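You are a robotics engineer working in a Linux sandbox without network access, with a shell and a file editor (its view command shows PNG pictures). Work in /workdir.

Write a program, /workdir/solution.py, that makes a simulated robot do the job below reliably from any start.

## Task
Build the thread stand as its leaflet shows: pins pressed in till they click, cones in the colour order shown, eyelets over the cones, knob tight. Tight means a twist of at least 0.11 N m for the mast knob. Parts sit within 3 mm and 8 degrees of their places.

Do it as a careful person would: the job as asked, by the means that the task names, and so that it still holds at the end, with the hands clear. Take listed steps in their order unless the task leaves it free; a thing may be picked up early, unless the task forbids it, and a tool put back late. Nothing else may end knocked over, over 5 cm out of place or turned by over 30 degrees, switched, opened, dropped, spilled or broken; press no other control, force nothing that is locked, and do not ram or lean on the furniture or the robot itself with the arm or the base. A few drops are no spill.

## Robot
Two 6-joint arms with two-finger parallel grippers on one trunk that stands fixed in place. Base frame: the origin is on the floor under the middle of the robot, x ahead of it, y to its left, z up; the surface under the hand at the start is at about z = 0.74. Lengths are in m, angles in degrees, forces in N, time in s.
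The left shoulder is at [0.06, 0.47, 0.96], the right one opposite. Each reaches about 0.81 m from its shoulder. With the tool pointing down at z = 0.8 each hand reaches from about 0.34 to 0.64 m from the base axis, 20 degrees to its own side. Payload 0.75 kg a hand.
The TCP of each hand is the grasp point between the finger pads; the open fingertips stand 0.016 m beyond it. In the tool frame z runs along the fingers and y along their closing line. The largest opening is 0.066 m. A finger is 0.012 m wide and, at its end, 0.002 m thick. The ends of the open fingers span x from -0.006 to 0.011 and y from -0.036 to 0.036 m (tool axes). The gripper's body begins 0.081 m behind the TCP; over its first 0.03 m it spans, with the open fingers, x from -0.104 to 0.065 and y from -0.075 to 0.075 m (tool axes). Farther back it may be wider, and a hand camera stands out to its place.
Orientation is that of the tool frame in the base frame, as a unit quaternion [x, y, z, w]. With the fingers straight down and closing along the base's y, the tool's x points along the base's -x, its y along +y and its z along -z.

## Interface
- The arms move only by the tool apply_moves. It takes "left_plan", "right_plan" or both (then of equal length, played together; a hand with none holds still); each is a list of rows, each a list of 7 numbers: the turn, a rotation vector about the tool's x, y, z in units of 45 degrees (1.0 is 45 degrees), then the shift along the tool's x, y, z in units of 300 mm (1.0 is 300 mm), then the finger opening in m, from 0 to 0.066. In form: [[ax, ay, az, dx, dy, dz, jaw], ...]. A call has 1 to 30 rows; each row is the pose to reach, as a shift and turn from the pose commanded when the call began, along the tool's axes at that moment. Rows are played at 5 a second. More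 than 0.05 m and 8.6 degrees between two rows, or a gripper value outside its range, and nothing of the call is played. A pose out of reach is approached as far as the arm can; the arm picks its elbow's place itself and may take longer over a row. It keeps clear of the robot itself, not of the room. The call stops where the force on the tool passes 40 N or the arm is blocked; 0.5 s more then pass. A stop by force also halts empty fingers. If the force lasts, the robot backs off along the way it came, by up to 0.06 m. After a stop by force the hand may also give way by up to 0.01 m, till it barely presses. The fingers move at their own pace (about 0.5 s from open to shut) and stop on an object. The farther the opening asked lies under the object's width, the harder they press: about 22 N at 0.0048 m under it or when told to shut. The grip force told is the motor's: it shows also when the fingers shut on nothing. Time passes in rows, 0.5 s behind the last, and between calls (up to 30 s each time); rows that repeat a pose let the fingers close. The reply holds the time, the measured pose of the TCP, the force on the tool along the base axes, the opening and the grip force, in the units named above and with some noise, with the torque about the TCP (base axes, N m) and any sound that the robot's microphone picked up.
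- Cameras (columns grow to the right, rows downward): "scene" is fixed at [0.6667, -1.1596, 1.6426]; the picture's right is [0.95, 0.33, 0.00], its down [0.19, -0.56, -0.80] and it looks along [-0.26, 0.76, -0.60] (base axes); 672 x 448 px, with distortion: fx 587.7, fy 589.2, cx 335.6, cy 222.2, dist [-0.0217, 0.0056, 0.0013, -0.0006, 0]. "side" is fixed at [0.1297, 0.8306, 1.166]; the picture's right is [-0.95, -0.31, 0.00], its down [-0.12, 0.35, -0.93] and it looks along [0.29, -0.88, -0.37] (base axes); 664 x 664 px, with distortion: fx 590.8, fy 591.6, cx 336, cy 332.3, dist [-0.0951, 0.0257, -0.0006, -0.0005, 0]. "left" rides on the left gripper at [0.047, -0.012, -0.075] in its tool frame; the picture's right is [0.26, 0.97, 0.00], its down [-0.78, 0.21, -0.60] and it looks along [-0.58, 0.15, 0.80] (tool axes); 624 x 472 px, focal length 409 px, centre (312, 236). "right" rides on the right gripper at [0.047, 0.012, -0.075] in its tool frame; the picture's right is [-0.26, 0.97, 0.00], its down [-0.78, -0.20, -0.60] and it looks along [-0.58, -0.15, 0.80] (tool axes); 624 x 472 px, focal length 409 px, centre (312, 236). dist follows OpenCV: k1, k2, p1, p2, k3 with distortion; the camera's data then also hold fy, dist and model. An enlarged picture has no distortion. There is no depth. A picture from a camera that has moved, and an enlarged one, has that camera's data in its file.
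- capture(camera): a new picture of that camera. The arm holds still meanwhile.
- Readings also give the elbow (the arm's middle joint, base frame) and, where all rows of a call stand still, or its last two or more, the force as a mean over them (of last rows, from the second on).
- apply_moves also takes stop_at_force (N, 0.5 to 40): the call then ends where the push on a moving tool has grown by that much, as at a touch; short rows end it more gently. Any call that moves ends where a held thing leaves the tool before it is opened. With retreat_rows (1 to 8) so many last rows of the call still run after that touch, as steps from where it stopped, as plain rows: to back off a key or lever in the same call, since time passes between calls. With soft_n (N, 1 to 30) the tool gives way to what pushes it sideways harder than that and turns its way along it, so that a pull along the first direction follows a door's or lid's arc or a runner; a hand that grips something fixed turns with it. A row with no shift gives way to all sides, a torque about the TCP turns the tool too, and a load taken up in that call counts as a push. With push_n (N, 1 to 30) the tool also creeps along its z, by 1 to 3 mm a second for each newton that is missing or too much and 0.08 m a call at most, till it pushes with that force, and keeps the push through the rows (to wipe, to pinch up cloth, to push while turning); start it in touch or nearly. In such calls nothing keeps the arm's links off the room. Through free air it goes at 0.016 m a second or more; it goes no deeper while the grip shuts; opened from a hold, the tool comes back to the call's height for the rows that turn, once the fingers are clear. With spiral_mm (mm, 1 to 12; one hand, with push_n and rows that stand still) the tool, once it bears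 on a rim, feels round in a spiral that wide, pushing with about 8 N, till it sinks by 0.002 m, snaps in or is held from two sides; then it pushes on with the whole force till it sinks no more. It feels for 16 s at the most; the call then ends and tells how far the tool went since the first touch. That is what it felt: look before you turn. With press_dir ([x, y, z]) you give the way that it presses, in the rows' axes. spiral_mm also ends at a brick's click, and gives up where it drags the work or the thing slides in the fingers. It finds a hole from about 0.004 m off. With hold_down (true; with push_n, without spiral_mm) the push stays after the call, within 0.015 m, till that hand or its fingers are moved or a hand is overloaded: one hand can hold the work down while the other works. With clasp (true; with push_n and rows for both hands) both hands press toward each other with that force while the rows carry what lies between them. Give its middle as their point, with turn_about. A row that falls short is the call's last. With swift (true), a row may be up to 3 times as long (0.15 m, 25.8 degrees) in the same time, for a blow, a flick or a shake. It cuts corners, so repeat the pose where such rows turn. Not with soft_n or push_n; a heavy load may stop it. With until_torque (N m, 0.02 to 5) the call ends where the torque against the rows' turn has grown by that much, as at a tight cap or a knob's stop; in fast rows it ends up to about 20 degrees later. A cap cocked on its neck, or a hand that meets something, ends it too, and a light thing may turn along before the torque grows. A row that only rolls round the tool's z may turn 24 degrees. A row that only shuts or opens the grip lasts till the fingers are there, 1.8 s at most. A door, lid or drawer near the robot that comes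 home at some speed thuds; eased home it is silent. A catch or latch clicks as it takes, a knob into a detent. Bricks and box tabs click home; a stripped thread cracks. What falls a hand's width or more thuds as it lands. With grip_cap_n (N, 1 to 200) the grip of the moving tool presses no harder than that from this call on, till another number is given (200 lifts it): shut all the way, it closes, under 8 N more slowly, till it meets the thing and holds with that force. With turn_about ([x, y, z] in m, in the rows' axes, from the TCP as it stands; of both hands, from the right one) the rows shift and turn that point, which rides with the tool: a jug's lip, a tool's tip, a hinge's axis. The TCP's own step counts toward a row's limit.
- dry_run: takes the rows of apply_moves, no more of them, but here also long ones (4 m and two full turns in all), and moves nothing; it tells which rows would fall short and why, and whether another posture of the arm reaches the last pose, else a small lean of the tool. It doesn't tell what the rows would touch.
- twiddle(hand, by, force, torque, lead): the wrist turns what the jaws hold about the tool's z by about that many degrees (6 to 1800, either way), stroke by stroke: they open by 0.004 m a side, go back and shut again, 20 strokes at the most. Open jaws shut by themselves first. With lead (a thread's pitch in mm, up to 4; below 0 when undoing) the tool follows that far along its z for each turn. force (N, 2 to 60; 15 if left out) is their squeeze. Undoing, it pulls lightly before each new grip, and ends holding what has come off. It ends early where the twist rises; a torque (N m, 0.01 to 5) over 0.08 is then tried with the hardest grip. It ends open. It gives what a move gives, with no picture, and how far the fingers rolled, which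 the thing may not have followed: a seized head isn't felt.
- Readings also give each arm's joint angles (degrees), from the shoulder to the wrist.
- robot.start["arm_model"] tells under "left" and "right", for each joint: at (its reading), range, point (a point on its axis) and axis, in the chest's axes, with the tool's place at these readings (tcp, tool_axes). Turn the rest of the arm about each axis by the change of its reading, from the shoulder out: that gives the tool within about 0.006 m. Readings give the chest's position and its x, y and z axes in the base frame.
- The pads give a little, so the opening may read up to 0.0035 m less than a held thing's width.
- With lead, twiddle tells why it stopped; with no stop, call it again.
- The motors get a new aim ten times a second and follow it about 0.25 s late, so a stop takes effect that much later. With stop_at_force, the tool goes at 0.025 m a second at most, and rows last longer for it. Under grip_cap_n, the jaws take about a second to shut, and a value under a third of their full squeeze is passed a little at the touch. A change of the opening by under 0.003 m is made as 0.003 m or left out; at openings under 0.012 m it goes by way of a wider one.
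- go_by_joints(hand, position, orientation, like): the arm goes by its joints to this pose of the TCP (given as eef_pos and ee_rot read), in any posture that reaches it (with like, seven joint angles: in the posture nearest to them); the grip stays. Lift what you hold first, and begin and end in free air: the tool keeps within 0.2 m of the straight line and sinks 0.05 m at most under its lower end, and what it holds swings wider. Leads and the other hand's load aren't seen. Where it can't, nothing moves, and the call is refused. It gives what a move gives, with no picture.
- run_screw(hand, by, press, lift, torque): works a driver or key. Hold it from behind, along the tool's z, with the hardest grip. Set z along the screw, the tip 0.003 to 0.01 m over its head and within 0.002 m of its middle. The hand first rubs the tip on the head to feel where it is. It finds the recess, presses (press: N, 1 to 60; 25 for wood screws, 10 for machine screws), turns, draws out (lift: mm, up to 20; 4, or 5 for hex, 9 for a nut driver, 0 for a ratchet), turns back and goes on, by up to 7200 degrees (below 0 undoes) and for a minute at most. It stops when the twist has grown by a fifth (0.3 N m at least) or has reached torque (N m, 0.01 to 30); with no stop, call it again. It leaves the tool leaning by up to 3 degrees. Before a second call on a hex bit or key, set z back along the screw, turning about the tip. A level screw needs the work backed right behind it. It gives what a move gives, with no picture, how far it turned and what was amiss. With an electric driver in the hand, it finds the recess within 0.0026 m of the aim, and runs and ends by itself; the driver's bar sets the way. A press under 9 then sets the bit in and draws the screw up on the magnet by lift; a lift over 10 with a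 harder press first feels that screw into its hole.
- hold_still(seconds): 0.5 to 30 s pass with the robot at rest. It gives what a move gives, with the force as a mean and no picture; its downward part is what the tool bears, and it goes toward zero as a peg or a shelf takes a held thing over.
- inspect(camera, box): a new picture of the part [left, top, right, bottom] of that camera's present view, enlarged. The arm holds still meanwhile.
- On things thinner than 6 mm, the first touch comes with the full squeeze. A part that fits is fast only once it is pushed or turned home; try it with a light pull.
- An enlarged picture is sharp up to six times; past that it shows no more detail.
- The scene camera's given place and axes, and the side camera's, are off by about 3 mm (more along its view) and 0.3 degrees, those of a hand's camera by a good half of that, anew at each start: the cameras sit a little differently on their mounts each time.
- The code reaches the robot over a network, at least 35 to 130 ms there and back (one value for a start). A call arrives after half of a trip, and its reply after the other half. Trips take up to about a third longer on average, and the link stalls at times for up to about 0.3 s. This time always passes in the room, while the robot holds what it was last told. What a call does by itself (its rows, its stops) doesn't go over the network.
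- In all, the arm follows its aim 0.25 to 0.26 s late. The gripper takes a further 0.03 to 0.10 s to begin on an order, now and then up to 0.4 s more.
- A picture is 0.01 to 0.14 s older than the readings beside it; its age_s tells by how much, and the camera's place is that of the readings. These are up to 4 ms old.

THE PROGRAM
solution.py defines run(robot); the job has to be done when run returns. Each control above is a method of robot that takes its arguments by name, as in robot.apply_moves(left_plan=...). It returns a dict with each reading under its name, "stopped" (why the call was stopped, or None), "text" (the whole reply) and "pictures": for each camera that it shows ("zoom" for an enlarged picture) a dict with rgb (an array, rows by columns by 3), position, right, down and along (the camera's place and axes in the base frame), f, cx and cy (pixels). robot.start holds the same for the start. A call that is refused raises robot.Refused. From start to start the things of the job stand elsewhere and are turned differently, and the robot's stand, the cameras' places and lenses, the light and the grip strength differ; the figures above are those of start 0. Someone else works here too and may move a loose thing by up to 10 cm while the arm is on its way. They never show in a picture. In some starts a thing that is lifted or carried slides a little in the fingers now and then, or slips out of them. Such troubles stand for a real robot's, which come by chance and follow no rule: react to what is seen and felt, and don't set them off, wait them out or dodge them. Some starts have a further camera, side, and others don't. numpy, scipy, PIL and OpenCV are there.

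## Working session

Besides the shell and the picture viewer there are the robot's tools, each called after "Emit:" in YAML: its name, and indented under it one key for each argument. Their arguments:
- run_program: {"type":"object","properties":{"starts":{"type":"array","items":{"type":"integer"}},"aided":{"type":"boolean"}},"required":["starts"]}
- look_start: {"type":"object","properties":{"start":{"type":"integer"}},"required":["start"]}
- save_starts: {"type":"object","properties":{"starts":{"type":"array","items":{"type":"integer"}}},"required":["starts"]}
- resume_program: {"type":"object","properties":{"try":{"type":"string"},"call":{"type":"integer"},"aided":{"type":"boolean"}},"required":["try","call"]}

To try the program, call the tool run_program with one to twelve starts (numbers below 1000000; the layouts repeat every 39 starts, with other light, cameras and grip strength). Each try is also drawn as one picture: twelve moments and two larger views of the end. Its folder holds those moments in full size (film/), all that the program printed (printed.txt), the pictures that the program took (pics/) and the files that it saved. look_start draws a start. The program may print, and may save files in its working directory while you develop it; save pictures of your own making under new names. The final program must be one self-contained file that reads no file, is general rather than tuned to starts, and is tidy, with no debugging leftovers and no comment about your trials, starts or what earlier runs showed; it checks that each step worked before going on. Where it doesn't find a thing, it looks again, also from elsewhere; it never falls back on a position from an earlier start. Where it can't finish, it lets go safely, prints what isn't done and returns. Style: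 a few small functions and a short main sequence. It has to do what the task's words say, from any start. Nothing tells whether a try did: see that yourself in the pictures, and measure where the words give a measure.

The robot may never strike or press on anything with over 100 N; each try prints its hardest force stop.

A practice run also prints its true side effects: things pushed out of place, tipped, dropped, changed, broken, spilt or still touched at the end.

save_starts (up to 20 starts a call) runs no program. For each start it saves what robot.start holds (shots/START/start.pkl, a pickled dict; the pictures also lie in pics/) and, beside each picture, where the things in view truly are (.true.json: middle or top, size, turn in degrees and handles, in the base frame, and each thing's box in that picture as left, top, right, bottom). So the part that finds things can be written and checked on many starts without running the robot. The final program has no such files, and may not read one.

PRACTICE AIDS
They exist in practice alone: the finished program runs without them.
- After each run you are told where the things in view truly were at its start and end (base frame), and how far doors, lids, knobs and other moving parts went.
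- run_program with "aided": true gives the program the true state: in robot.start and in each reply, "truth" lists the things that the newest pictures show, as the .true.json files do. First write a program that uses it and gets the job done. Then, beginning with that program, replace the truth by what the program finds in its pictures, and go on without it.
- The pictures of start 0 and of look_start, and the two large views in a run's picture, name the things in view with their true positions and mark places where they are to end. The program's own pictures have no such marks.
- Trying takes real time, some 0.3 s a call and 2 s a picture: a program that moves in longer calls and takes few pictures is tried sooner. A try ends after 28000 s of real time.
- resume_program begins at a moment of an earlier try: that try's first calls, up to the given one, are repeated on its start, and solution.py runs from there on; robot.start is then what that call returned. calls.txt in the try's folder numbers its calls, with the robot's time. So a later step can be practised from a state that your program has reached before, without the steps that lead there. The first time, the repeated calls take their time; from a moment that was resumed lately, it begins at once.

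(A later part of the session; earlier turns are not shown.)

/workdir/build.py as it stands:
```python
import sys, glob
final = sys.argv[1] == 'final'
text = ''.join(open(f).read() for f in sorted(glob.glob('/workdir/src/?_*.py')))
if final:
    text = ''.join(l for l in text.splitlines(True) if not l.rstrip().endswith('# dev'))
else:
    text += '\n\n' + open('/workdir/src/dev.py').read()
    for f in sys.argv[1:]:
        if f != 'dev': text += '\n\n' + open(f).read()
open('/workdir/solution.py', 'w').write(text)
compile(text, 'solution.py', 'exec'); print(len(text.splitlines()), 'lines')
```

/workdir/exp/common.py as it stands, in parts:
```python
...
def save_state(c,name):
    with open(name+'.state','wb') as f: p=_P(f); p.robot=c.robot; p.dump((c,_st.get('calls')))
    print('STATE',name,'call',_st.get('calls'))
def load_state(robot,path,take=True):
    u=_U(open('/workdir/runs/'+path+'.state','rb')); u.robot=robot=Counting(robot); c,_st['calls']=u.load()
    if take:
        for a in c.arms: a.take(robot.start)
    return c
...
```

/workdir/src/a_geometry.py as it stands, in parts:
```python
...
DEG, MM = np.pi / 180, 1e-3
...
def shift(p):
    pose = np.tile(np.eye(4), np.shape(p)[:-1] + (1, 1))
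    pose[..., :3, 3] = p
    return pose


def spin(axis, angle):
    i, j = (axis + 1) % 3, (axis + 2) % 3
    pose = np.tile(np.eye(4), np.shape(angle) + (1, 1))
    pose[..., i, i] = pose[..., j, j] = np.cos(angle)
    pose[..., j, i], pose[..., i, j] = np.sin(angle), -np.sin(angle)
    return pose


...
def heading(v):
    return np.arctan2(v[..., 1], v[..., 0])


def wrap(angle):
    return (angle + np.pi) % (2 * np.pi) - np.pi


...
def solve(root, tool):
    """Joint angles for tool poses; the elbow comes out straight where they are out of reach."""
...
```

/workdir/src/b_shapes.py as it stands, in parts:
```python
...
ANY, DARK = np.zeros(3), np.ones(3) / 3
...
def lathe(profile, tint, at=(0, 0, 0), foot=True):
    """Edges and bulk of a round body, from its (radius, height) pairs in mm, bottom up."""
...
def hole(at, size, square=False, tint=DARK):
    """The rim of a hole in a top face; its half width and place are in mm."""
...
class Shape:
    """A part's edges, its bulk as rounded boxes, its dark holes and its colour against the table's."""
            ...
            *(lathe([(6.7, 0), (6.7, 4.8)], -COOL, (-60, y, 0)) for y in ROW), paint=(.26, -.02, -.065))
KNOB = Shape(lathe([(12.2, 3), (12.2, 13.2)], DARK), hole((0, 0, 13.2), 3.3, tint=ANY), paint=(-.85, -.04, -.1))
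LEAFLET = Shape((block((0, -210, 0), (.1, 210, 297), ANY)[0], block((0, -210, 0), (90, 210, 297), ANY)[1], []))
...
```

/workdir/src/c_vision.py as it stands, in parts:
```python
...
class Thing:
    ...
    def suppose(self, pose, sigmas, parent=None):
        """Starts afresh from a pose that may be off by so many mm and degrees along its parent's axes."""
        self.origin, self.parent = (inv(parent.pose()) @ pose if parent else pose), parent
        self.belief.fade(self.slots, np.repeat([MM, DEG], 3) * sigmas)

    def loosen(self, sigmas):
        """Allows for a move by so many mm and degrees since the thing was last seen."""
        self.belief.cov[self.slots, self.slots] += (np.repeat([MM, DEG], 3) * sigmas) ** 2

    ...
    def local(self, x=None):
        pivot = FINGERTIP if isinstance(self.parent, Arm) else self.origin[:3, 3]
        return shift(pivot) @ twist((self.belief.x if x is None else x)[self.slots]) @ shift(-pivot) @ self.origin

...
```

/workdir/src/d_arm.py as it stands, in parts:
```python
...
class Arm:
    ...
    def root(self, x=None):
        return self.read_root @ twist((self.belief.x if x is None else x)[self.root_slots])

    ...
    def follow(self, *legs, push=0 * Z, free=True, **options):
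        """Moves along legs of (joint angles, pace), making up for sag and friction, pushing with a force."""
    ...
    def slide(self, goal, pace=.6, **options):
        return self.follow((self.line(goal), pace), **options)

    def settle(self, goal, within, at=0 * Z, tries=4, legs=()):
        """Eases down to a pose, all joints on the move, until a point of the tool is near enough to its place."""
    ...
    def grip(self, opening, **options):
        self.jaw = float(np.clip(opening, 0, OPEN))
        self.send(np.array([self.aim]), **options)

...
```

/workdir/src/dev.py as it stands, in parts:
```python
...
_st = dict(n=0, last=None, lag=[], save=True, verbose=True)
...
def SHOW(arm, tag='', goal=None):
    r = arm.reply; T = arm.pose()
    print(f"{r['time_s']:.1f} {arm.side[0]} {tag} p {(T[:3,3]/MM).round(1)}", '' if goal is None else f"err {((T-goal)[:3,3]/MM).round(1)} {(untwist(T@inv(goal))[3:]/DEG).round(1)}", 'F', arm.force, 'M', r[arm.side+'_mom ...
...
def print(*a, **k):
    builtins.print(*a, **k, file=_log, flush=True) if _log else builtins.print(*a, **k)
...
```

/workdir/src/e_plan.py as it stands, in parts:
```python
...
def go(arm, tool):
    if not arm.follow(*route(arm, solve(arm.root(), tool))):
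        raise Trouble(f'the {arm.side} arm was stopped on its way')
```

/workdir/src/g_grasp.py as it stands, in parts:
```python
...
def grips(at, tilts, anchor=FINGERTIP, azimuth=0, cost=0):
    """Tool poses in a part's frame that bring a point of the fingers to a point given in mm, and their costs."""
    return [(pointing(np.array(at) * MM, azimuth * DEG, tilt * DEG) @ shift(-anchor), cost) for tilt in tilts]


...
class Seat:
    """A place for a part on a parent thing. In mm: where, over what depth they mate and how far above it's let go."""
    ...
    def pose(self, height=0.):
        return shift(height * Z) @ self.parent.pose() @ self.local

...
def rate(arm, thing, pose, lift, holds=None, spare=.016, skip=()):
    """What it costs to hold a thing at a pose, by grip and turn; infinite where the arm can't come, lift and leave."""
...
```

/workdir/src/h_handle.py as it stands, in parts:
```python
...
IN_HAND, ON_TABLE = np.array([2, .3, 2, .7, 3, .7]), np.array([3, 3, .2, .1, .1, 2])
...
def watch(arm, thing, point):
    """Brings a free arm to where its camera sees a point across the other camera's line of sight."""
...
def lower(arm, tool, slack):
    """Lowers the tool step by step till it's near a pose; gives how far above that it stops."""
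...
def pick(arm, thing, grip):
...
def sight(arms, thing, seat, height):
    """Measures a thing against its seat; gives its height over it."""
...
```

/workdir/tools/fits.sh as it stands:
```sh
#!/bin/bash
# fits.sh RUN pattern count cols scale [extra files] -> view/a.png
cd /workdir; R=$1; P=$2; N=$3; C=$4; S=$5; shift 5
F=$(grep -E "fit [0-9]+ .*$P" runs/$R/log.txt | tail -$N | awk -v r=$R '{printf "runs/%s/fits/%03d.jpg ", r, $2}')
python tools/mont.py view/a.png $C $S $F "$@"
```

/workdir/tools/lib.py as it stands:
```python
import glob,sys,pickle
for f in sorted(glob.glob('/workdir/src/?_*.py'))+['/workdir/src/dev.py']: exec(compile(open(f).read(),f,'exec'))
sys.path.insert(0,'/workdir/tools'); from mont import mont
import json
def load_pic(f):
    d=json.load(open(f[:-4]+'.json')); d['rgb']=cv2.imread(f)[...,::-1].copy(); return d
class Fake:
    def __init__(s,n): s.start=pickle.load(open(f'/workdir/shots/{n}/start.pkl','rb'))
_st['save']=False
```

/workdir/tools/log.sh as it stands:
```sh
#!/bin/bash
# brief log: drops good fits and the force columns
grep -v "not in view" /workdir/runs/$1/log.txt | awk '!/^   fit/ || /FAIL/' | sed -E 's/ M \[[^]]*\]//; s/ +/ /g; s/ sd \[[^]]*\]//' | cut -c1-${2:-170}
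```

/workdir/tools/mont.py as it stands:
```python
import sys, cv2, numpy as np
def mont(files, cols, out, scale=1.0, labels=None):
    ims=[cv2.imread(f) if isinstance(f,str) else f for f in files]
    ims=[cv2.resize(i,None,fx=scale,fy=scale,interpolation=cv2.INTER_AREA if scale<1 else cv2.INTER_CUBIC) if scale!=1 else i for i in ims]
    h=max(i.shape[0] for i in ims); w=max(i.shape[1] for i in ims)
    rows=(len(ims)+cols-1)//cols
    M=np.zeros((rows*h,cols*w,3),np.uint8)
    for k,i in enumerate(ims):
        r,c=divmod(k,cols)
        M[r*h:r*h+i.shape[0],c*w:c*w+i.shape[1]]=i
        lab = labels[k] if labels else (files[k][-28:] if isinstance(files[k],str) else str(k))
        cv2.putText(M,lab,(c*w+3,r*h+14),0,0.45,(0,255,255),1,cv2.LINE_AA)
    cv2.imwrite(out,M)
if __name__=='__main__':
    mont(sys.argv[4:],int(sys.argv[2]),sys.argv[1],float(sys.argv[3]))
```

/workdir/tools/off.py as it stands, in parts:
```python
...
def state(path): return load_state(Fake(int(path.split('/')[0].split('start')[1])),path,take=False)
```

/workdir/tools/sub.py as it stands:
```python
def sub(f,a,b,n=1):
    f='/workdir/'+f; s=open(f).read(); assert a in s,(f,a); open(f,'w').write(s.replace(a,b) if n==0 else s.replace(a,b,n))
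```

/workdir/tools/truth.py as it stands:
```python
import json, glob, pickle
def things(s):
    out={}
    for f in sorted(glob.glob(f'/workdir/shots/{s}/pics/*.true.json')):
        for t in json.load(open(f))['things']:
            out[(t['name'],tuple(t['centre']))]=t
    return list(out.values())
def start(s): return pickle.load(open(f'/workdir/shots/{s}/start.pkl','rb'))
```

View /workdir/runs/030_start4/film.png

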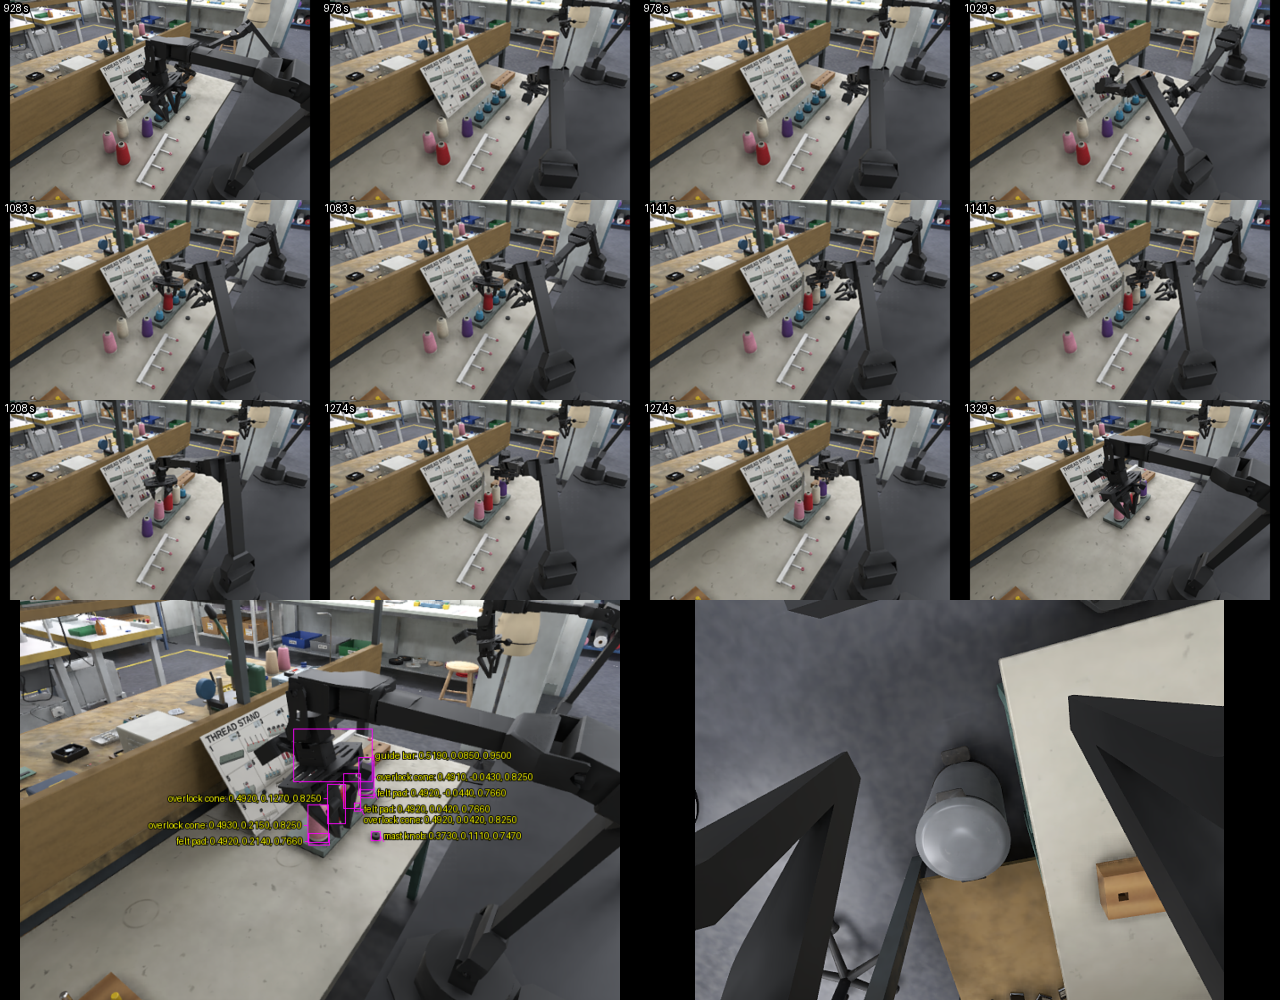

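```bash
cd /workdir && cat tools/off.py; python - <<'E'
import json
p=json.load(open('tools/plates.json')); print({k:[round(x,3) for x in v[:2]] for k,v in p.items()} if isinstance(p,dict) else p)
E
cat > /tmp/t.py <<'E'
exec(open('/workdir/tools/off.py').read())
c=state('030_start4/bar')
import json
for xy in [(.492,.085),(.542,.0),(.542,.135),(.492,0),(.392,.135),(.392,0),(.442,-.064)]:
    c.base.origin=shift([*xy,.74]); c.belief.x[c.base.slots]=0; c.leaflet.origin=c.base.pose()@shift([.126,0,.005])@spin(1,30*DEG);c.belief.x[c.leaflet.slots]=0; c.rest.suppose(c.base.pose(),0)
    for arm in c.arms:
        for t in (24,33,41,48,52,56,60):
            hold=grips((0,0,6.5),[t])[0][0]
            r=rate(arm,c.knob,c.mast.pose()@shift([0,0,.211]),.013,hold[None],.008,[c.knob])[0]
            az=(wrap(np.arange(0,360,8)*DEG)/DEG)[np.isfinite(r)]
            print(xy,arm.side,t,(az.min().round(),az.max().round(),len(az)*8) if len(az) else None,end=' | ')
        print()
E
python /tmp/t.py
```

```text
exec(open('/workdir/tools/lib.py').read())
from truth import things as true_things
def offline(run):
    n=int(run.split('start')[-1]); c=Cell(Fake(n)); side={a.side:a for a in c.arms}; c.views=[]
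    for f in sorted(glob.glob(f'/workdir/runs/{run}/pics/*.png')):
        h=f.split('_')[-1][:-4]
        if h in side and '/000_' not in f: c.views.append(View(side[h],load_pic(f)))
    for v in c.views: v.other_hand=(np.zeros((1,3)),np.zeros(1))
    c.more=c.views[18:]; c.views=c.views[:18]
    for a in c.arms: calibrate(a,[v for v in c.views if v.arm is a])
    [v.mask_fingers() for v in c.more]
    c.truth=true_things(n); return c
RUNS=[f'016_start{n}' for n in (0,1,3,5,11,12,20,22,23,37)]
zone=lambda p:(p[:,0]>.15)&(p[:,0]<.82)&(abs(p[:,1])<.66)
def paint_of(views,t):
    pts=probes(t.shape,np.eye(4),np.random.default_rng(0)); out=[]
    for v in views:
        uv=v.pixels(carry(inv(v.camera())@t.pose(),pts)); ok=v.sample(v.clear,uv)>0
        if ok[:24].sum()>12 and ok[24:45].sum()>12:
            f=v.tones(uv); out.append(np.median(f[:24][ok[:24]],0)-np.median(f[24:45][ok[24:45]],0))
    return np.array(out)
def restore(run):
    c=offline(run); o,c.belief.x,c.belief.cov=pickle.load(open(f'/tmp/{run}.c','rb'))
    for t,(p,k) in zip(c.things,o): t.origin,t.parent=p,(None if k is None else c.things[k])
    c.rest.shape=SURROUNDINGS; c.rest.suppose(c.base.pose(),0)
    return c
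def overlay(v,things):
    im=v.rgb[...,::-1].copy()
    for t in things:
        for p in v.edges(t,inv(v.camera())@t.pose())[1]: cv2.circle(im,(int(p[0]*16),int(p[1]*16)),10,(0,255,255),-1,cv2.LINE_AA,4)
    return im
def errors(c):
    A,B,N=[],[],[]
    for t in c.truth:
        if t['name'] in('mast','spool pin'): continue
        p=min(((k.point((-28.9,0,0)) if k is c.bar else k.point())[:2] for k in c.things if t['name'].split()[-1]==k.name.split()[-1]),key=lambda p:norm(p-t['centre'][:2])); A.append(p); B.append(t['centre'][:2]); N.append(t['name'].split()[-1][:3])
    A,B=np.array(A)@[1,1j],np.array(B)@[1,1j]; ok=abs(A-B)<.05; a,b=A-A[ok].mean(),B-B[ok].mean(); r=(b*a.conj())[ok].sum(); r/=abs(r)
    return ' '.join(f'{n}{e:.1f}' for n,e in zip(N,abs(a*r-b)/MM))+f' | turn {np.angle(r)/DEG:.2f}'
RUNS17=[f'017_start{n}' for n in (2,3,4,6,7,8,9,23)]
def store(c,run): pickle.dump(([(t.origin,t.parent and c.things.index(t.parent)) for t in c.things],c.belief.x,c.belief.cov),open(f'/tmp/{run}.c','wb'))
exec(open('/workdir/exp/common.py').read())
def state(path): return load_state(Fake(int(path.split('/')[0].split('start')[1])),path,take=False)
{'0': [0.392, -0.064], '1': [0.492, 0.035], '2': [0.442, -0.064], '3': [0.492, -0.015], '4': [0.492, 0.085], '5': [0.492, -0.015], '6': [0.442, 0.035], '7': [0.392, 0.035], '8': [0.492, -0.015], '9': [0.492, -0.015], '10': [0.492, -0.015], '11': [0.492, 0.035], '12': [0.492, 0.035], '13': [0.492, -0.015], '14': [0.442, 0.135], '15': [0.442, 0.035], '16': [0.442, -0.064], '17': [0.442, 0.085], '18': [0.492, -0.015], '19': [0.442, 0.035], '20': [0.492, -0.015], '21': [0.442, 0.035], '22': [0.492, -0.015], '23': [0.492, 0.085], '24': [0.442, -0.015], '25': [0.442, 0.035], '26': [0.442, 0.085], '27': [0.492, -0.015], '28': [0.542, 0.085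], '29': [0.492, 0.035], '30': [0.442, 0.035], '31': [0.442, 0.035], '32': [0.492, -0.015], '33': [0.492, 0.035], '34': [0.442, 0.135], '35': [0.492, 0.085], '36': [0.442, 0.035], '37': [0.492, 0.085], '38': [0.542, 0.085]}
(0.492, 0.085) left 24 (np.float64(-64.0), np.float64(-16.0), 56) | (0.492, 0.085) left 33 (np.float64(-80.0), np.float64(8.0), 96) | (0.492, 0.085) left 41 (np.float64(-96.0), np.float64(16.0), 120) | (0.492, 0.085) left 48 (np.float64(-96.0), np.float64(24.0), 128) | (0.492, 0.085) left 52 (np.float64(-96.0), np.float64(24.0), 128) | (0.492, 0.085) left 56 (np.float64(-104.0), np.float64(24.0), 128) | (0.492, 0.085) left 60 (np.float64(-72.0), np.float64(24.0), 88) | 
(0.492, 0.085) right 24 None | (0.492, 0.085) right 33 None | (0.492, 0.085) right 41 None | (0.492, 0.085) right 48 None | (0.492, 0.085) right 52 None | (0.492, 0.085) right 56 (np.float64(32.0), np.float64(64.0), 40) | (0.492, 0.085) right 60 (np.float64(32.0), np.float64(72.0), 48) | 
(0.542, 0.0) left 24 None | (0.542, 0.0) left 33 None | (0.542, 0.0) left 41 None | (0.542, 0.0) left 48 (np.float64(-56.0), np.float64(-24.0), 40) | (0.542, 0.0) left 52 (np.float64(-64.0), np.float64(-16.0), 56) | (0.542, 0.0) left 56 (np.float64(-72.0), np.float64(-16.0), 64) | (0.542, 0.0) left 60 (np.float64(-72.0), np.float64(-8.0), 72) | 
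(0.542, 0.0) right 24 None | (0.542, 0.0) right 33 None | (0.542, 0.0) right 41 None | (0.542, 0.0) right 48 (np.float64(24.0), np.float64(56.0), 40) | (0.542, 0.0) right 52 (np.float64(16.0), np.float64(64.0), 56) | (0.542, 0.0) right 56 (np.float64(16.0), np.float64(72.0), 64) | (0.542, 0.0) right 60 (np.float64(8.0), np.float64(72.0), 72) | 
(0.542, 0.135) left 24 None | (0.542, 0.135) left 33 (np.float64(-72.0), np.float64(8.0), 88) | (0.542, 0.135) left 41 (np.float64(-80.0), np.float64(16.0), 104) | (0.542, 0.135) left 48 (np.float64(-88.0), np.float64(24.0), 120) | (0.542, 0.135) left 52 (np.float64(-88.0), np.float64(24.0), 120) | (0.542, 0.135) left 56 (np.float64(-88.0), np.float64(24.0), 112) | (0.542, 0.135) left 60 (np.float64(-72.0), np.float64(32.0), 88) | 
(0.542, 0.135) right 24 None | (0.542, 0.135) right 33 None | (0.542, 0.135) right 41 None | (0.542, 0.135) right 48 None | (0.542, 0.135) right 52 None | (0.542, 0.135) right 56 None | (0.542, 0.135) right 60 None | 
(0.492, 0) left 24 None | (0.492, 0) left 33 None | (0.492, 0) left 41 (np.float64(-72.0), np.float64(-16.0), 64) | (0.492, 0) left 48 (np.float64(-80.0), np.float64(-8.0), 80) | (0.492, 0) left 52 (np.float64(-80.0), np.float64(0.0), 88) | (0.492, 0) left 56 (np.float64(-88.0), np.float64(0.0), 96) | (0.492, 0) left 60 (np.float64(-72.0), np.float64(0.0), 64) | 
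(0.492, 0) right 24 None | (0.492, 0) right 33 None | (0.492, 0) right 41 (np.float64(16.0), np.float64(72.0), 64) | (0.492, 0) right 48 (np.float64(8.0), np.float64(80.0), 80) | (0.492, 0) right 52 (np.float64(0.0), np.float64(88.0), 96) | (0.492, 0) right 56 (np.float64(0.0), np.float64(88.0), 96) | (0.492, 0) right 60 (np.float64(0.0), np.float64(72.0), 64) | 
(0.392, 0.135) left 24 (np.float64(-136.0), np.float64(56.0), 200) | (0.392, 0.135) left 33 (np.float64(-136.0), np.float64(48.0), 192) | (0.392, 0.135) left 41 (np.float64(-128.0), np.float64(48.0), 184) | (0.392, 0.135) left 48 (np.float64(-128.0), np.float64(48.0), 184) | (0.392, 0.135) left 52 (np.float64(-128.0), np.float64(48.0), 176) | (0.392, 0.135) left 56 (np.float64(-128.0), np.float64(48.0), 160) | (0.392, 0.135) left 60 (np.float64(-128.0), np.float64(48.0), 136) | 
(0.392, 0.135) right 24 None | (0.392, 0.135) right 33 None | (0.392, 0.135) right 41 None | (0.392, 0.135) right 48 (np.float64(48.0), np.float64(64.0), 24) | (0.392, 0.135) right 52 (np.float64(40.0), np.float64(80.0), 48) | (0.392, 0.135) right 56 (np.float64(32.0), np.float64(80.0), 56) | (0.392, 0.135) right 60 (np.float64(24.0), np.float64(72.0), 56) | 
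(0.392, 0) left 24 (np.float64(-88.0), np.float64(-16.0), 80) | (0.392, 0) left 33 (np.float64(-104.0), np.float64(0.0), 112) | (0.392, 0) left 41 (np.float64(-112.0), np.float64(8.0), 128) | (0.392, 0) left 48 (np.float64(-112.0), np.float64(16.0), 136) | (0.392, 0) left 52 (np.float64(-112.0), np.float64(16.0), 136) | (0.392, 0) left 56 (np.float64(-112.0), np.float64(16.0), 120) | (0.392, 0) left 60 (np.float64(-120.0), np.float64(16.0), 96) | 
(0.392, 0) right 24 (np.float64(8.0), np.float64(88.0), 88) | (0.392, 0) right 33 (np.float64(0.0), np.float64(104.0), 112) | (0.392, 0) right 41 (np.float64(-8.0), np.float64(112.0), 128) | (0.392, 0) right 48 (np.float64(-16.0), np.float64(112.0), 136) | (0.392, 0) right 52 (np.float64(-16.0), np.float64(112.0), 136) | (0.392, 0) right 56 (np.float64(-16.0), np.float64(112.0), 120) | (0.392, 0) right 60 (np.float64(-16.0), np.float64(120.0), 96) | 
(0.442, -0.064) left 24 None | (0.442, -0.064) left 33 None | (0.442, -0.064) left 41 (np.float64(-64.0), np.float64(-40.0), 32) | (0.442, -0.064) left 48 (np.float64(-80.0), np.float64(-24.0), 64) | (0.442, -0.064) left 52 (np.float64(-88.0), np.float64(-16.0), 80) | (0.442, -0.064) left 56 (np.float64(-88.0), np.float64(-8.0), 88) | (0.442, -0.064) left 60 (np.float64(-72.0), np.float64(-8.0), 64) | 
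(0.442, -0.064) right 24 (np.float64(0.0), np.float64(88.0), 96) | (0.442, -0.064) right 33 (np.float64(-16.0), np.float64(104.0), 128) | (0.442, -0.064) right 41 (np.float64(-24.0), np.float64(104.0), 136) | (0.442, -0.064) right 48 (np.float64(-24.0), np.float64(112.0), 144) | (0.442, -0.064) right 52 (np.float64(-24.0), np.float64(112.0), 144) | (0.442, -0.064) right 56 (np.float64(-24.0), np.float64(112.0), 128) | (0.442, -0.064) right 60 (np.float64(-24.0), np.float64(112.0), 96) | 
```

```bash
cd /workdir && cat > exp/e13.py <<'E'
def run(robot):
    c=load_state(robot,'030_start4/bar'); _st.update(save=True,verbose=True,see=True,cams=['side'])
    thing=c.knob; arm=c.arms[0]; seat=Seat(c.mast,(0,0,211),13,0,.7)
    pick(arm,thing,4)
    def tool(height,az): 
        L=thing.local(); T=inv(L); a0=heading(T[:3,2])
        return shift(seat.pose(height)[:3,3])@spin(2,az*DEG-a0)@T
    go(arm,tool(.028,12))
    watch(arm.other,thing,seat.pose(.013)[:3,3]); arms=[arm,arm.other]
    def see(tag):
        SHOW(arm,tag); thing.loosen(IN_HAND); sight(arms,thing,seat,.016)
    see('over')
    arm.settle(tool(.016,12),(.7*MM,2.5*MM),thing.local()[:3,3]); see('settled')
    save_state(c,'over')
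    lower(arm,tool(.008,12),3*MM); see('lowered')
    save_state(c,'lowered')
E
python build.py exp/common.py exp/e13.py
```

```text
1355 lines
```

Emit:
resume_program:
  try: "runs/030_start4"
  call: 962

```text
start 4: the program ran to its end; ended at 1365 s after 31 calls; force stops 0; side effects: ts knob is still touched; picture: runs/031_start4/film.png
truly, at the start (base frame, m): felt pad middle [0.394, -0.128, 0.744], turned -2.0 degrees; cone holder middle [0.357, -0.364, 0.759], turned 176.0 degrees; overlock cone middle [0.57, 0.494, 0.795], turned 160.0 degrees; felt pad middle [0.486, -0.156, 0.744], turned -103.0 degrees; cone holder middle [0.499, -0.321, 0.759], turned -17.0 degrees; overlock cone middle [0.479, 0.507, 0.795], turned 115.0 degrees; felt pad middle [0.341, 0.017, 0.744], turned 157.0 degrees; cone holder middle [0.448, -0.397, 0.759], turned -106.0 degrees; overlock cone middle [0.584, 0.396, 0.795], turned -32.0 degrees; felt pad middle [0.343, -0.264, 0.744], turned -21.0 degrees; cone holder middle [0.318, -0.132, 0.759], turned 64.0 degrees; overlock cone middle [0.488, 0.326, 0.795], turned 96.0 degrees; mast middle [0.584, -0.34, 0.856], turned -90.0 degrees; guide bar middle [0.357, 0.411, 0.746], turned -81.0 degrees; wound bobbin middle [0.371, 0.159, 0.745], turned 111.0 degrees; spool pin middle [0.585, -0.14, 0.795], turned -90.0 degrees
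truly, at the end (base frame, m): felt pad middle [0.492, 0.042, 0.766], turned -121.0 degrees; overlock cone middle [0.493, 0.215, 0.825], turned 117.0 degrees; felt pad middle [0.492, 0.214, 0.766], turned -55.0 degrees; overlock cone middle [0.492, 0.127, 0.825], turned 141.0 degrees; felt pad middle [0.492, 0.128, 0.766], turned 169.0 degrees; overlock cone middle [0.492, 0.042, 0.825], turned -18.0 degrees; felt pad middle [0.492, -0.044, 0.766], turned 77.0 degrees; overlock cone middle [0.491, -0.043, 0.825], turned 153.0 degrees; mast middle [0.551, 0.085, 0.856], turned 90.0 degrees; guide bar middle [0.52, 0.086, 0.95], turned -91.0 degrees; wound bobbin middle [0.552, -0.044, 0.767], turned 101.0 degrees; mast knob middle [0.551, 0.086, 0.976], turned 83.0 degrees; thread stand base middle [0.51, 0.085, 0.759], turned -90.0 degrees; pin block middle [0.583, -0.24, 0.757], turned -91.0 degrees; thread stand leaflet middle [0.749, 0.083, 0.873], turned -88.0 degrees
```

```bash
cd /workdir && tools/log.sh 031_start4 150; grep -E "fit [0-9]+ . knob" runs/031_start4/log.txt | cut -c1-150; tools/fits.sh 031_start4 knob 12 4 .62
```

```text
1337.0 l settle p [362.8 103.9 774.2] err [-0.4 -5. 1. ] [-0.6 -0.2 -0.1] F [-2.5 4.7 2.5] gap 0.0405 0.1 
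1338.6 l settle p [363.4 110.1 774.8] err [0.2 1.3 1.6] [ 0.3 0.3 -0. ] F [-3. 5.6 2.4] gap 0.0405 0.0 
1340.0 l lower 1.4 p [363.7 109.6 762.1] err [0.5 0.8 1.4] [ 0.2 -0.2 -0. ] F [-1.8 5.7 3.1] gap 0.0405 0.1 
1342.1 l gripped p [364.3 107.9 761.9] F [-1.18 3.58 1.83] gap 0.0225 12.9 
 watch right merit 1.43 az -86 el 3 dist 0.28
1347.5 l over p [ 539.4 89.5 1002.8] F [ 2.5 -1. 1.7] gap 0.0225 12.7 
 fit 13 l mast share 0.39 n 40 w 1.3 d [ 0.1 -0. -0.2] [ 0. 0. -0.] FAIL
 where knob [ 0.3 3.8 25. ] lean [ 1.3 -0.5] yaw 12.6 own [ 2.6 -0.3 -0.1 -0.5 1.3 0.6]
1355.3 l settle p [537.6 87.5 990.5] err [-2.2 0.5 -2.5] [ 0.2 0.1 -0.4] F [ 0. -1.1 3.1] gap 0.0225 12.5 
1357.1 l settle p [539.1 87.7 991.3] err [-0.7 0.6 -1.8] [0.3 0.2 0.2] F [-2.1 3.9 0.2] gap 0.0225 13.2 
1358.9 l settle p [540.3 86.8 993.8] err [ 0.5 -0.2 0.8] [ 0. 0. -0.3] F [ 1.7 -2.7 2.2] gap 0.0225 12.9 
1358.9 l settled p [540.3 86.8 993.8] F [ 1.7 -2.7 2.2] gap 0.0225 12.9 
 where knob [ 0.9 -0.5 18. ] lean [0.4 0.2] yaw 12.6 own [ 1.2 -0.6 -0.9 -0.5 1.3 0.5]
STATE over call 985
1361.4 l lower 5.9 p [542.5 86.2 989.3] err [ 3.1 -1.1 5.9] [-0. -0.9 -0.1] F [ 3.2 -3.2 5.1] gap 0.0225 12.5 
1362.5 l lower 5.7 p [540.1 86.4 989.2] err [ 0.7 -1. 5.7] [ 0.1 -0.8 -0.1] F [ 5.6 -8.1 2.3] gap 0.0225 12.4 
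1363.5 l lower 5.7 p [540.8 87.3 989.2] err [ 1.4 -0.1 5.7] [ 0. -0.9 -0. ] F [-1.2 2.3 6.5] gap 0.0225 11.8 
1364.5 l lower 5.6 p [541.7 86.9 989.1] err [ 2.3 -0.5 5.6] [ 0.2 -1.1 -0.4] F [ 3.1 -4.4 10.4] gap 0.0225 12.6 
1364.5 l lowered p [541.7 86.9 989.1] F [ 3.1 -4.4 10.4] gap 0.0225 12.6 
 fit 45 r guide bar share 0.37 n 207 w 0.7 d [-0. 0. 0.] [-0. -0. -0.] FAIL
 where knob [ 2.7 -0.1 13.6] lean [-0.8 -0. ] yaw 12.4 own [ 1. -0.5 -1.1 -0.5 1.2 0.4]
STATE lowered call 993
   fit 2 l knob share 0.78 n 68 w 0.9 d [-0.5 -0.5 -0.2] [0.  0.  0.1] sd [0.09 0.45 0.2  0.11 0.12 1.99] 
   fit 4 l knob share 0.87 n 68 w 0.7 d [-0.1  0.5 -0.1] [ 0.  0. -0.] sd [0.07 0.34 0.15 0.11 0.11 2.14] 
   fit 5 l knob share 0.79 n 68 w 0.8 d [ 0.  -0.1 -0.1] [0. 0. 0.] sd [0.08 0.31 0.14 0.1  0.11 2.12] 
   fit 9 l knob share 0.87 n 48 w 1.4 d [-2.6 -0.3 -1.4] [ 0.4  1.5 -0. ] sd [0.46 0.15 0.14 0.37 0.25 0.99] 
   fit 12 r knob share 0.57 n 27 w 4.8 d [ 1.2  0.5 -1.3] [ 0.4 -0.   0. ] sd [0.16 0.38 0.15 0.37 0.24 0.99] 
   fit 15 l knob share 0.90 n 48 w 1.1 d [-0.7 -0.2  0.1] [-0.1 -0.1  0. ] sd [0.37 0.11 0.1  0.28 0.23 1.03] 
   fit 18 r knob share 0.44 n 27 w 3.2 d [ 0.7  0.2 -0.7] [ 0.1 -0.1  0. ] sd [0.09 0.34 0.07 0.27 0.2  1.03] 
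   fit 19 l knob share 0.87 n 48 w 2.8 d [0.  0.  0.4] [-0.  0. -0.] sd [0.21 0.1  0.07 0.24 0.15 1.03] 
   fit 20 r knob share 0.71 n 27 w 1.9 d [ 0.1  0.  -0.2] [ 0. -0.  0.] sd [0.12 0.33 0.09 0.24 0.16 1.03] 
   fit 23 l knob share 0.84 n 48 w 1.4 d [ 0.3 -0.3  1.8] [-0.1  0.1  0. ] sd [0.43 0.14 0.12 0.38 0.25 1.25] 
   fit 26 r knob share 0.77 n 26 w 1.6 d [ 0.   0.1 -0.3] [ 0.2  0.  -0. ] sd [0.15 0.34 0.11 0.37 0.23 1.25] 
   fit 29 l knob share 0.99 n 48 w 0.8 d [-0.5 -0.1  0. ] [-0.1  0.   0. ] sd [0.34 0.11 0.1  0.27 0.21 1.28] 
   fit 32 r knob share 0.47 n 27 w 1.1 d [ 0.4 -0.1 -0.1] [-0.  -0.1  0. ] sd [0.12 0.31 0.08 0.26 0.19 1.28] 
   fit 33 l knob share 0.86 n 48 w 1.5 d [ 0.  -0.   0.2] [-0.   0.1  0. ] sd [0.2  0.1  0.06 0.22 0.15 1.28] 
   fit 34 r knob share 0.77 n 26 w 0.9 d [ 0.1  0.  -0.1] [ 0. -0.  0.] sd [0.12 0.3  0.09 0.22 0.15 1.28] 
   fit 37 l knob share 0.79 n 48 w 0.6 d [-0.9 -0.1  0.5] [-0.2  0.3 -0. ] sd [0.46 0.15 0.13 0.37 0.25 1.46] 
   fit 40 r knob share 0.85 n 31 w 2.1 d [ 1.1  0.2 -0.3] [ 0.2 -0.3  0. ] sd [0.15 0.32 0.09 0.34 0.22 1.46] 
   fit 43 l knob share 0.91 n 48 w 0.7 d [-0.5  0.   0.1] [-0.1 -0.   0. ] sd [0.36 0.11 0.1  0.27 0.24 1.48] 
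   fit 46 r knob share 0.58 n 31 w 1.3 d [ 0.5  0.  -0.1] [ 0.1 -0.2  0. ] sd [0.09 0.3  0.07 0.27 0.2  1.48] 
   fit 47 l knob share 0.86 n 48 w 0.5 d [-0.1  0.   0. ] [-0.1  0.1 -0. ] sd [0.19 0.1  0.06 0.23 0.15 1.48] 
   fit 48 r knob share 0.76 n 31 w 0.9 d [ 0.1 -0.   0. ] [ 0. -0.  0.] sd [0.12 0.29 0.08 0.23 0.15 1.48] 
```

View /workdir/view/a.png

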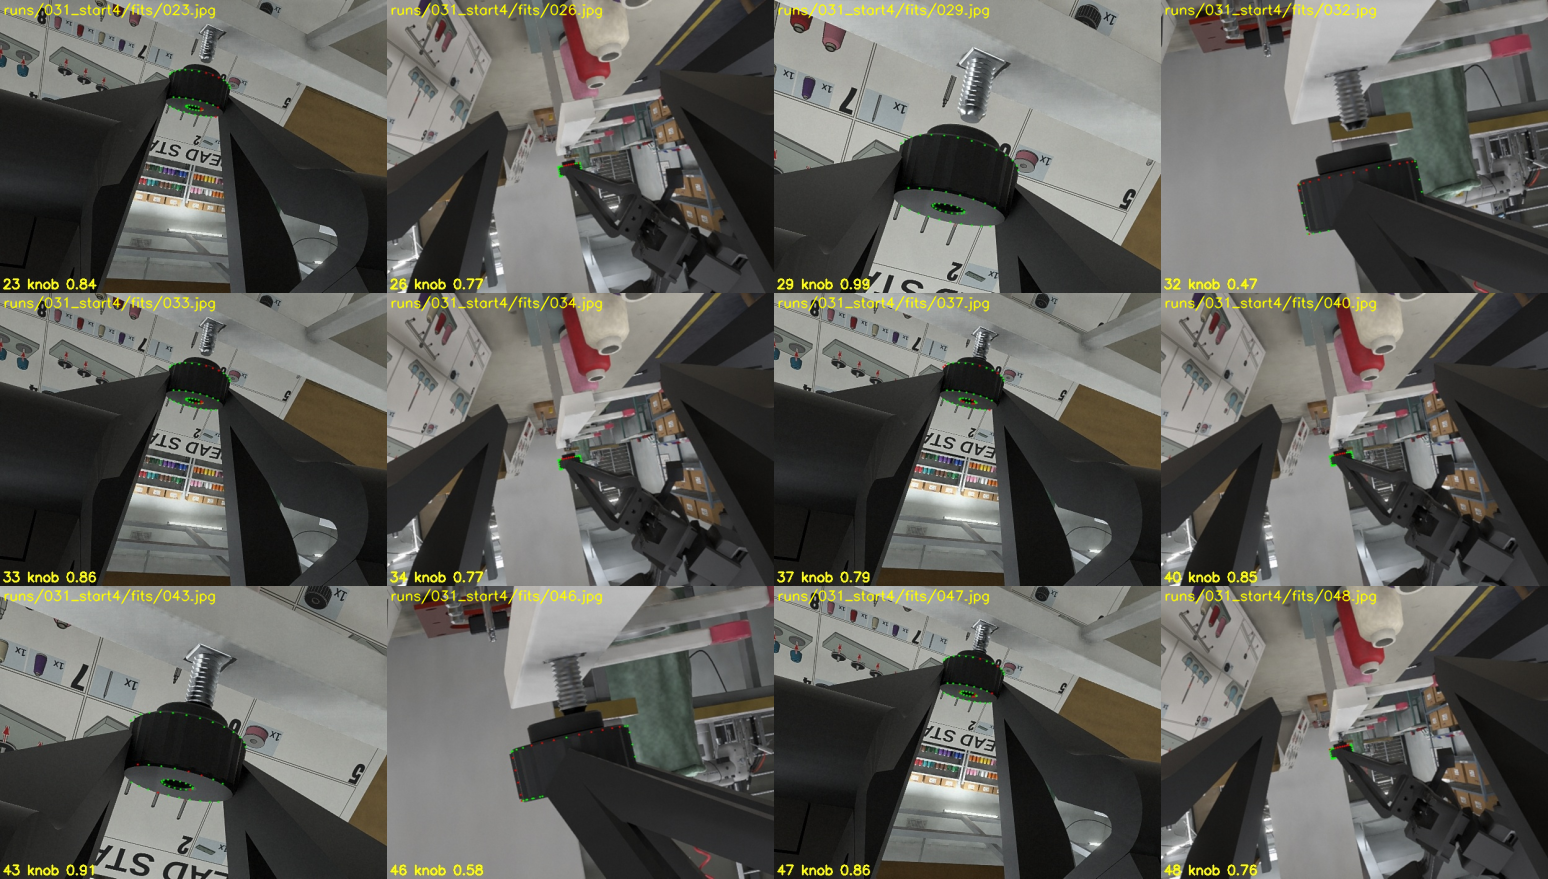

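```bash
cd /workdir && python - <<'E'
exec(open('tools/sub.py').read())
sub('src/b_shapes.py',"KNOB = Shape(lathe([(12.2, 3), (12.2, 13.2)], DARK), hole((0, 0, 13.2), 3.3, tint=ANY), paint=(-.85, -.04, -.1))",
"KNOB = Shape(lathe([(7.5, 0), (7.5, 3)], DARK), lathe([(12.1, 3), (12.1, 13.8)], DARK), hole((0, 0, 13.8), 3.2, tint=ANY),\n             paint=(-.85, -.04, -.1))")
E
cat > exp/e14.py <<'E'
def run(robot):
    c=load_state(robot,'031_start4/over'); _st.update(save=True,verbose=True,see=True,cams=['side'])
    thing=c.knob; arm=c.arms[0]; seat=Seat(c.mast,(0,0,211),13,0,.7); arms=[arm,arm.other]
    def tool(height,az): 
        L=thing.local(); T=inv(L); a0=heading(T[:3,2])
        return shift(seat.pose(height)[:3,3])@spin(2,az*DEG-a0)@T
    def see(tag):
        SHOW(arm,tag); thing.loosen(IN_HAND); c.mast.loosen((.1,.1,0,.3,.3,.3)); return sight(arms,thing,seat,.013)
    see('over')
    for k in range(5):
        arm.settle(tool(.0155,12),(.6*MM,2*MM),thing.local()[:3,3])
        arm.slide(tool(.010,12),.06,free=False)
        h=see('landed')
        if norm((thing.pose()-seat.pose())[:2,3])<1*MM and h<.0135: break
        arm.slide(tool(.02,12),.3)
    save_state(c,'landed')
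    for a,b in [(12,-20),(-20,-55),(-55,-90)]:
        q=solve(arm.root(),np.array([tool(h-.002,x) for x in np.linspace(a,b,12)]))
        arm.follow((q,.5),free=False); see(f'turned {b}')
    save_state(c,'turned')
    arm.grip(.032); P=thing.pose(); thing.suppose(P,(1,1,1,2,2,1),c.mast); sight(arms,thing,seat,.013)
    save_state(c,'released')
E
python build.py exp/common.py exp/e14.py
```

```text
1362 lines
```

Emit:
resume_program:
  try: "runs/031_start4"
  call: 985

```text
start 4: the program ran to its end; ended at 1423 s after 63 calls; force stops 0; side effects: none; picture: runs/032_start4/film.png
truly, at the start (base frame, m): felt pad middle [0.394, -0.128, 0.744], turned -2.0 degrees; cone holder middle [0.357, -0.364, 0.759], turned 176.0 degrees; overlock cone middle [0.57, 0.494, 0.795], turned 160.0 degrees; felt pad middle [0.486, -0.156, 0.744], turned -103.0 degrees; cone holder middle [0.499, -0.321, 0.759], turned -17.0 degrees; overlock cone middle [0.479, 0.507, 0.795], turned 115.0 degrees; felt pad middle [0.341, 0.017, 0.744], turned 157.0 degrees; cone holder middle [0.448, -0.397, 0.759], turned -106.0 degrees; overlock cone middle [0.584, 0.396, 0.795], turned -32.0 degrees; felt pad middle [0.343, -0.264, 0.744], turned -21.0 degrees; cone holder middle [0.318, -0.132, 0.759], turned 64.0 degrees; overlock cone middle [0.488, 0.326, 0.795], turned 96.0 degrees; mast middle [0.584, -0.34, 0.856], turned -90.0 degrees; guide bar middle [0.357, 0.411, 0.746], turned -81.0 degrees; wound bobbin middle [0.371, 0.159, 0.745], turned 111.0 degrees; spool pin middle [0.585, -0.14, 0.795], turned -90.0 degrees
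truly, at the end (base frame, m): felt pad middle [0.492, 0.042, 0.766], turned -121.0 degrees; overlock cone middle [0.493, 0.215, 0.825], turned 117.0 degrees; felt pad middle [0.492, 0.214, 0.766], turned -55.0 degrees; overlock cone middle [0.492, 0.127, 0.825], turned 141.0 degrees; felt pad middle [0.492, 0.128, 0.766], turned 169.0 degrees; overlock cone middle [0.492, 0.042, 0.825], turned -18.0 degrees; felt pad middle [0.492, -0.044, 0.766], turned 77.0 degrees; overlock cone middle [0.491, -0.043, 0.825], turned 153.0 degrees; mast middle [0.552, 0.085, 0.856], turned 87.0 degrees; guide bar middle [0.523, 0.087, 0.95], turned -93.0 degrees; wound bobbin middle [0.552, -0.044, 0.767], turned 101.0 degrees; mast knob middle [0.552, 0.085, 0.969], turned -19.0 degrees; thread stand base middle [0.51, 0.085, 0.759], turned -90.0 degrees; thread stand leaflet middle [0.749, 0.083, 0.873], turned -88.0 degrees; pin block middle [0.583, -0.24, 0.757], turned -91.0 degrees
```

```bash
cd /workdir && grep -v "^   fit" runs/032_start4/log.txt | cut -c1-190;  grep -E "fit [0-9]+ r knob" runs/032_start4/log.txt | awk 'NR%3==2{printf "runs/032_start4/fits/%03d.jpg ", $2}' | xargs python tools/mont.py view/a.png 5 0.5
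```

```text
1359.8 l over p [540.3  86.8 993.3]  F [ 1.6 -1.2  2.4] M [0.02, 0.06, -0.02] gap 0.0225 12.9  {'5.39 times; it has an f, cx and cy of its own': '', 'arm_model': {'left': {'at': [53.45, 24.6
   where knob [ 1.6 -0.3 16.9] lean [0.2 0.9] yaw 12.5 sd [0.16 0.16 0.12] own [ 1.4 -0.5  0.3  0.   1.2 -0. ]
1363.0 l settle p [538.9  87.  989.3] err [ 0.2  0.  -2.6] [ 0.3 -0.  -0.1] F [ 2.6 -3.5  2.1] M [0.08, 0.05, 0.0] gap 0.0225 12.6  
1364.9 l settle p [538.7  86.7 995.2] err [-0.  -0.3  3.3] [-0.3 -0.1  0.1] F [ 0.1 -1.1  2.1] M [0.03, 0.07, 0.03] gap 0.0225 12.8  
1366.7 l settle p [539.6  86.3 992.4] err [ 0.9 -0.7  0.5] [-0.   0.   0.1] F [ 1.5 -1.3  2.9] M [0.03, 0.12, 0.0] gap 0.0225 12.3  
1368.5 l settle p [537.7  87.3 991.5] err [-1.   0.3 -0.4] [-0.1 -0.3 -0.2] F [ 1.9 -2.   1.2] M [0.02, 0.08, 0.02] gap 0.0225 12.6  
1369.7 l landed p [539.1  87.2 989.3]  F [-6.3  7.6  0.5] M [-0.01, -0.01, -0.03] gap 0.0225 12.8  
   where knob [-0.5  1.5 13.1] lean [-0.2  0.2] yaw 11.8 sd [0.15 0.17 0.12] own [ 0.8 -0.3  0.6  0.   1.3  0.3]
1374.0 l settle p [540.5  86.6 992.2] err [1.  0.8 0.6] [ 0.  0. -0.] F [ 1.6 -2.2  1.8] M [0.06, 0.07, -0.01] gap 0.0225 12.7  
1375.8 l settle p [540.3  85.3 992.8] err [ 0.8 -0.5  1.2] [ 0.1 -0.   0. ] F [ 0.9 -1.4  2. ] M [0.03, 0.07, -0.03] gap 0.0225 12.4  
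1377.7 l settle p [539.1  86.2 990. ] err [-0.4  0.4 -1.6] [ 0.4  0.3 -0.1] F [-2.2  4.   0.6] M [-0.01, 0.01, -0.04] gap 0.0225 12.2  
1379.5 l settle p [538.9  85.1 993. ] err [-0.5 -0.7  1.4] [-0.1 -0.1 -0.1] F [ 0.1 -1.   2.2] M [0.02, 0.08, -0.01] gap 0.0225 12.9  
1380.7 l landed p [540.4  85.  989.2]  F [ 0.7 -1.   3.5] M [0.04, 0.07, -0.03] gap 0.0225 12.4  
   where knob [-2.4 -1.3 12.9] lean [-1.6  0.2] yaw 11.7 sd [0.15 0.17 0.12] own [ 0.8 -0.2  1.   0.1  1.2  0.5]
1385.2 l settle p [542.3  85.9 990.6] err [-0.5 -0.4 -1.2] [-0.1 -0.1  0. ] F [-0.5  0.5  1.4] M [0.07, 0.06, 0.06] gap 0.0225 12.0  
1387.1 l settle p [542.1  86.3 990.6] err [-0.6  0.  -1.2] [0.  0.  0.1] F [ 1.  -2.8  2.6] M [0.0, 0.1, 0.0] gap 0.0225 11.9  
1388.9 l settle p [542.8  86.1 993.1] err [ 0.1 -0.2  1.3] [-0.  -0.1 -0. ] F [ 1.5 -1.9  2.4] M [0.07, 0.08, 0.0] gap 0.0225 12.6  
1390.1 l landed p [543.9  85.5 987.6]  F [ 1.1 -1.4  2.1] M [0.03, 0.05, 0.0] gap 0.0225 12.3  
   where knob [ 0.8 -0.7 10.8] lean [-0.9  0.1] yaw 11.9 sd [0.15 0.16 0.12] own [ 1.  -0.2  0.9  0.2  1.1  0.7]
1394.4 l settle p [543.4  87.8 991.2] err [ 0.5  1.4 -0.7] [-0.4  0.2  0.1] F [ 0.5 -1.7  2.7] M [0.07, 0.08, 0.0] gap 0.0225 12.7  
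1396.2 l settle p [543.5  85.2 992.9] err [ 0.7 -1.2  1. ] [-0.1 -0.2 -0.1] F [ 1.5 -1.7  2.7] M [0.03, 0.05, 0.04] gap 0.0225 12.8  
1398.0 l settle p [542.2  85.8 993.1] err [-0.7 -0.6  1.2] [ 0.2 -0.1  0.1] F [ 0.  -1.6  2.6] M [0.03, 0.09, -0.02] gap 0.0225 12.6  
1399.8 l settle p [542.8  86.1 990.8] err [-0.  -0.3 -1.1] [ 0.1 -0.1 -0.1] F [ 1.3 -1.6  2.7] M [0.07, 0.08, 0.02] gap 0.0225 12.4  
1400.9 l landed p [542.5  86.7 985.6]  F [ 0.6 -1.1  2.8] M [0.05, 0.05, 0.0] gap 0.0225 12.5  
   where knob [0.4 0.3 9.1] lean [-0.6  0.2] yaw 11.5 sd [0.19 0.17 0.13] own [ 0.9 -0.3  0.9  0.5  1.2  0.6]
STATE landed call 1027
1405.4 l turned -20 p [543.9  89.9 984.2]  F [ 5.6 -6.3 -2.3] M [0.1, -0.03, 0.12] gap 0.0225 12.1  
   where knob [-0.5 -0.   6.9] lean [ 1.6 -0.2] yaw -18.4 sd [0.16 0.17 0.12] own [ 1.  -0.5  1.2  0.5  3.5  0. ]
1414.5 l turned -55 p [547.   94.2 983.4]  F [-5.7  2.2 -0.6] M [-0.02, -0.07, 0.08] gap 0.0225 12.4  
   where knob [-0.6 -0.4  6.4] lean [ 2.9 -2.4] yaw -53.1 sd [0.16 0.22 0.12] own [ 0.4 -1.2  2.   1.   7.6 -1.2]
1420.1 l turned -90 p [551.3  96.9 982.6]  F [-8.8  3.9 -0.9] M [-0.02, 0.09, 0.07] gap 0.0225 12.7  
   where knob [-0.8 -1.1  6.6] lean [-0.7 -1.9] yaw -88.7 sd [0.14 0.38 0.12] own [-0.  -1.1  2.8  0.6  9.8 -1.2]
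STATE turned call 1043
   where knob [-1.7  2.3  5.6] lean [-0.9 -7.3] yaw -88.8 sd [0.15 0.39 0.13] own [-1.8  2.2 -0.8  5.2  0.1 -0. ]
STATE released call 1048
```

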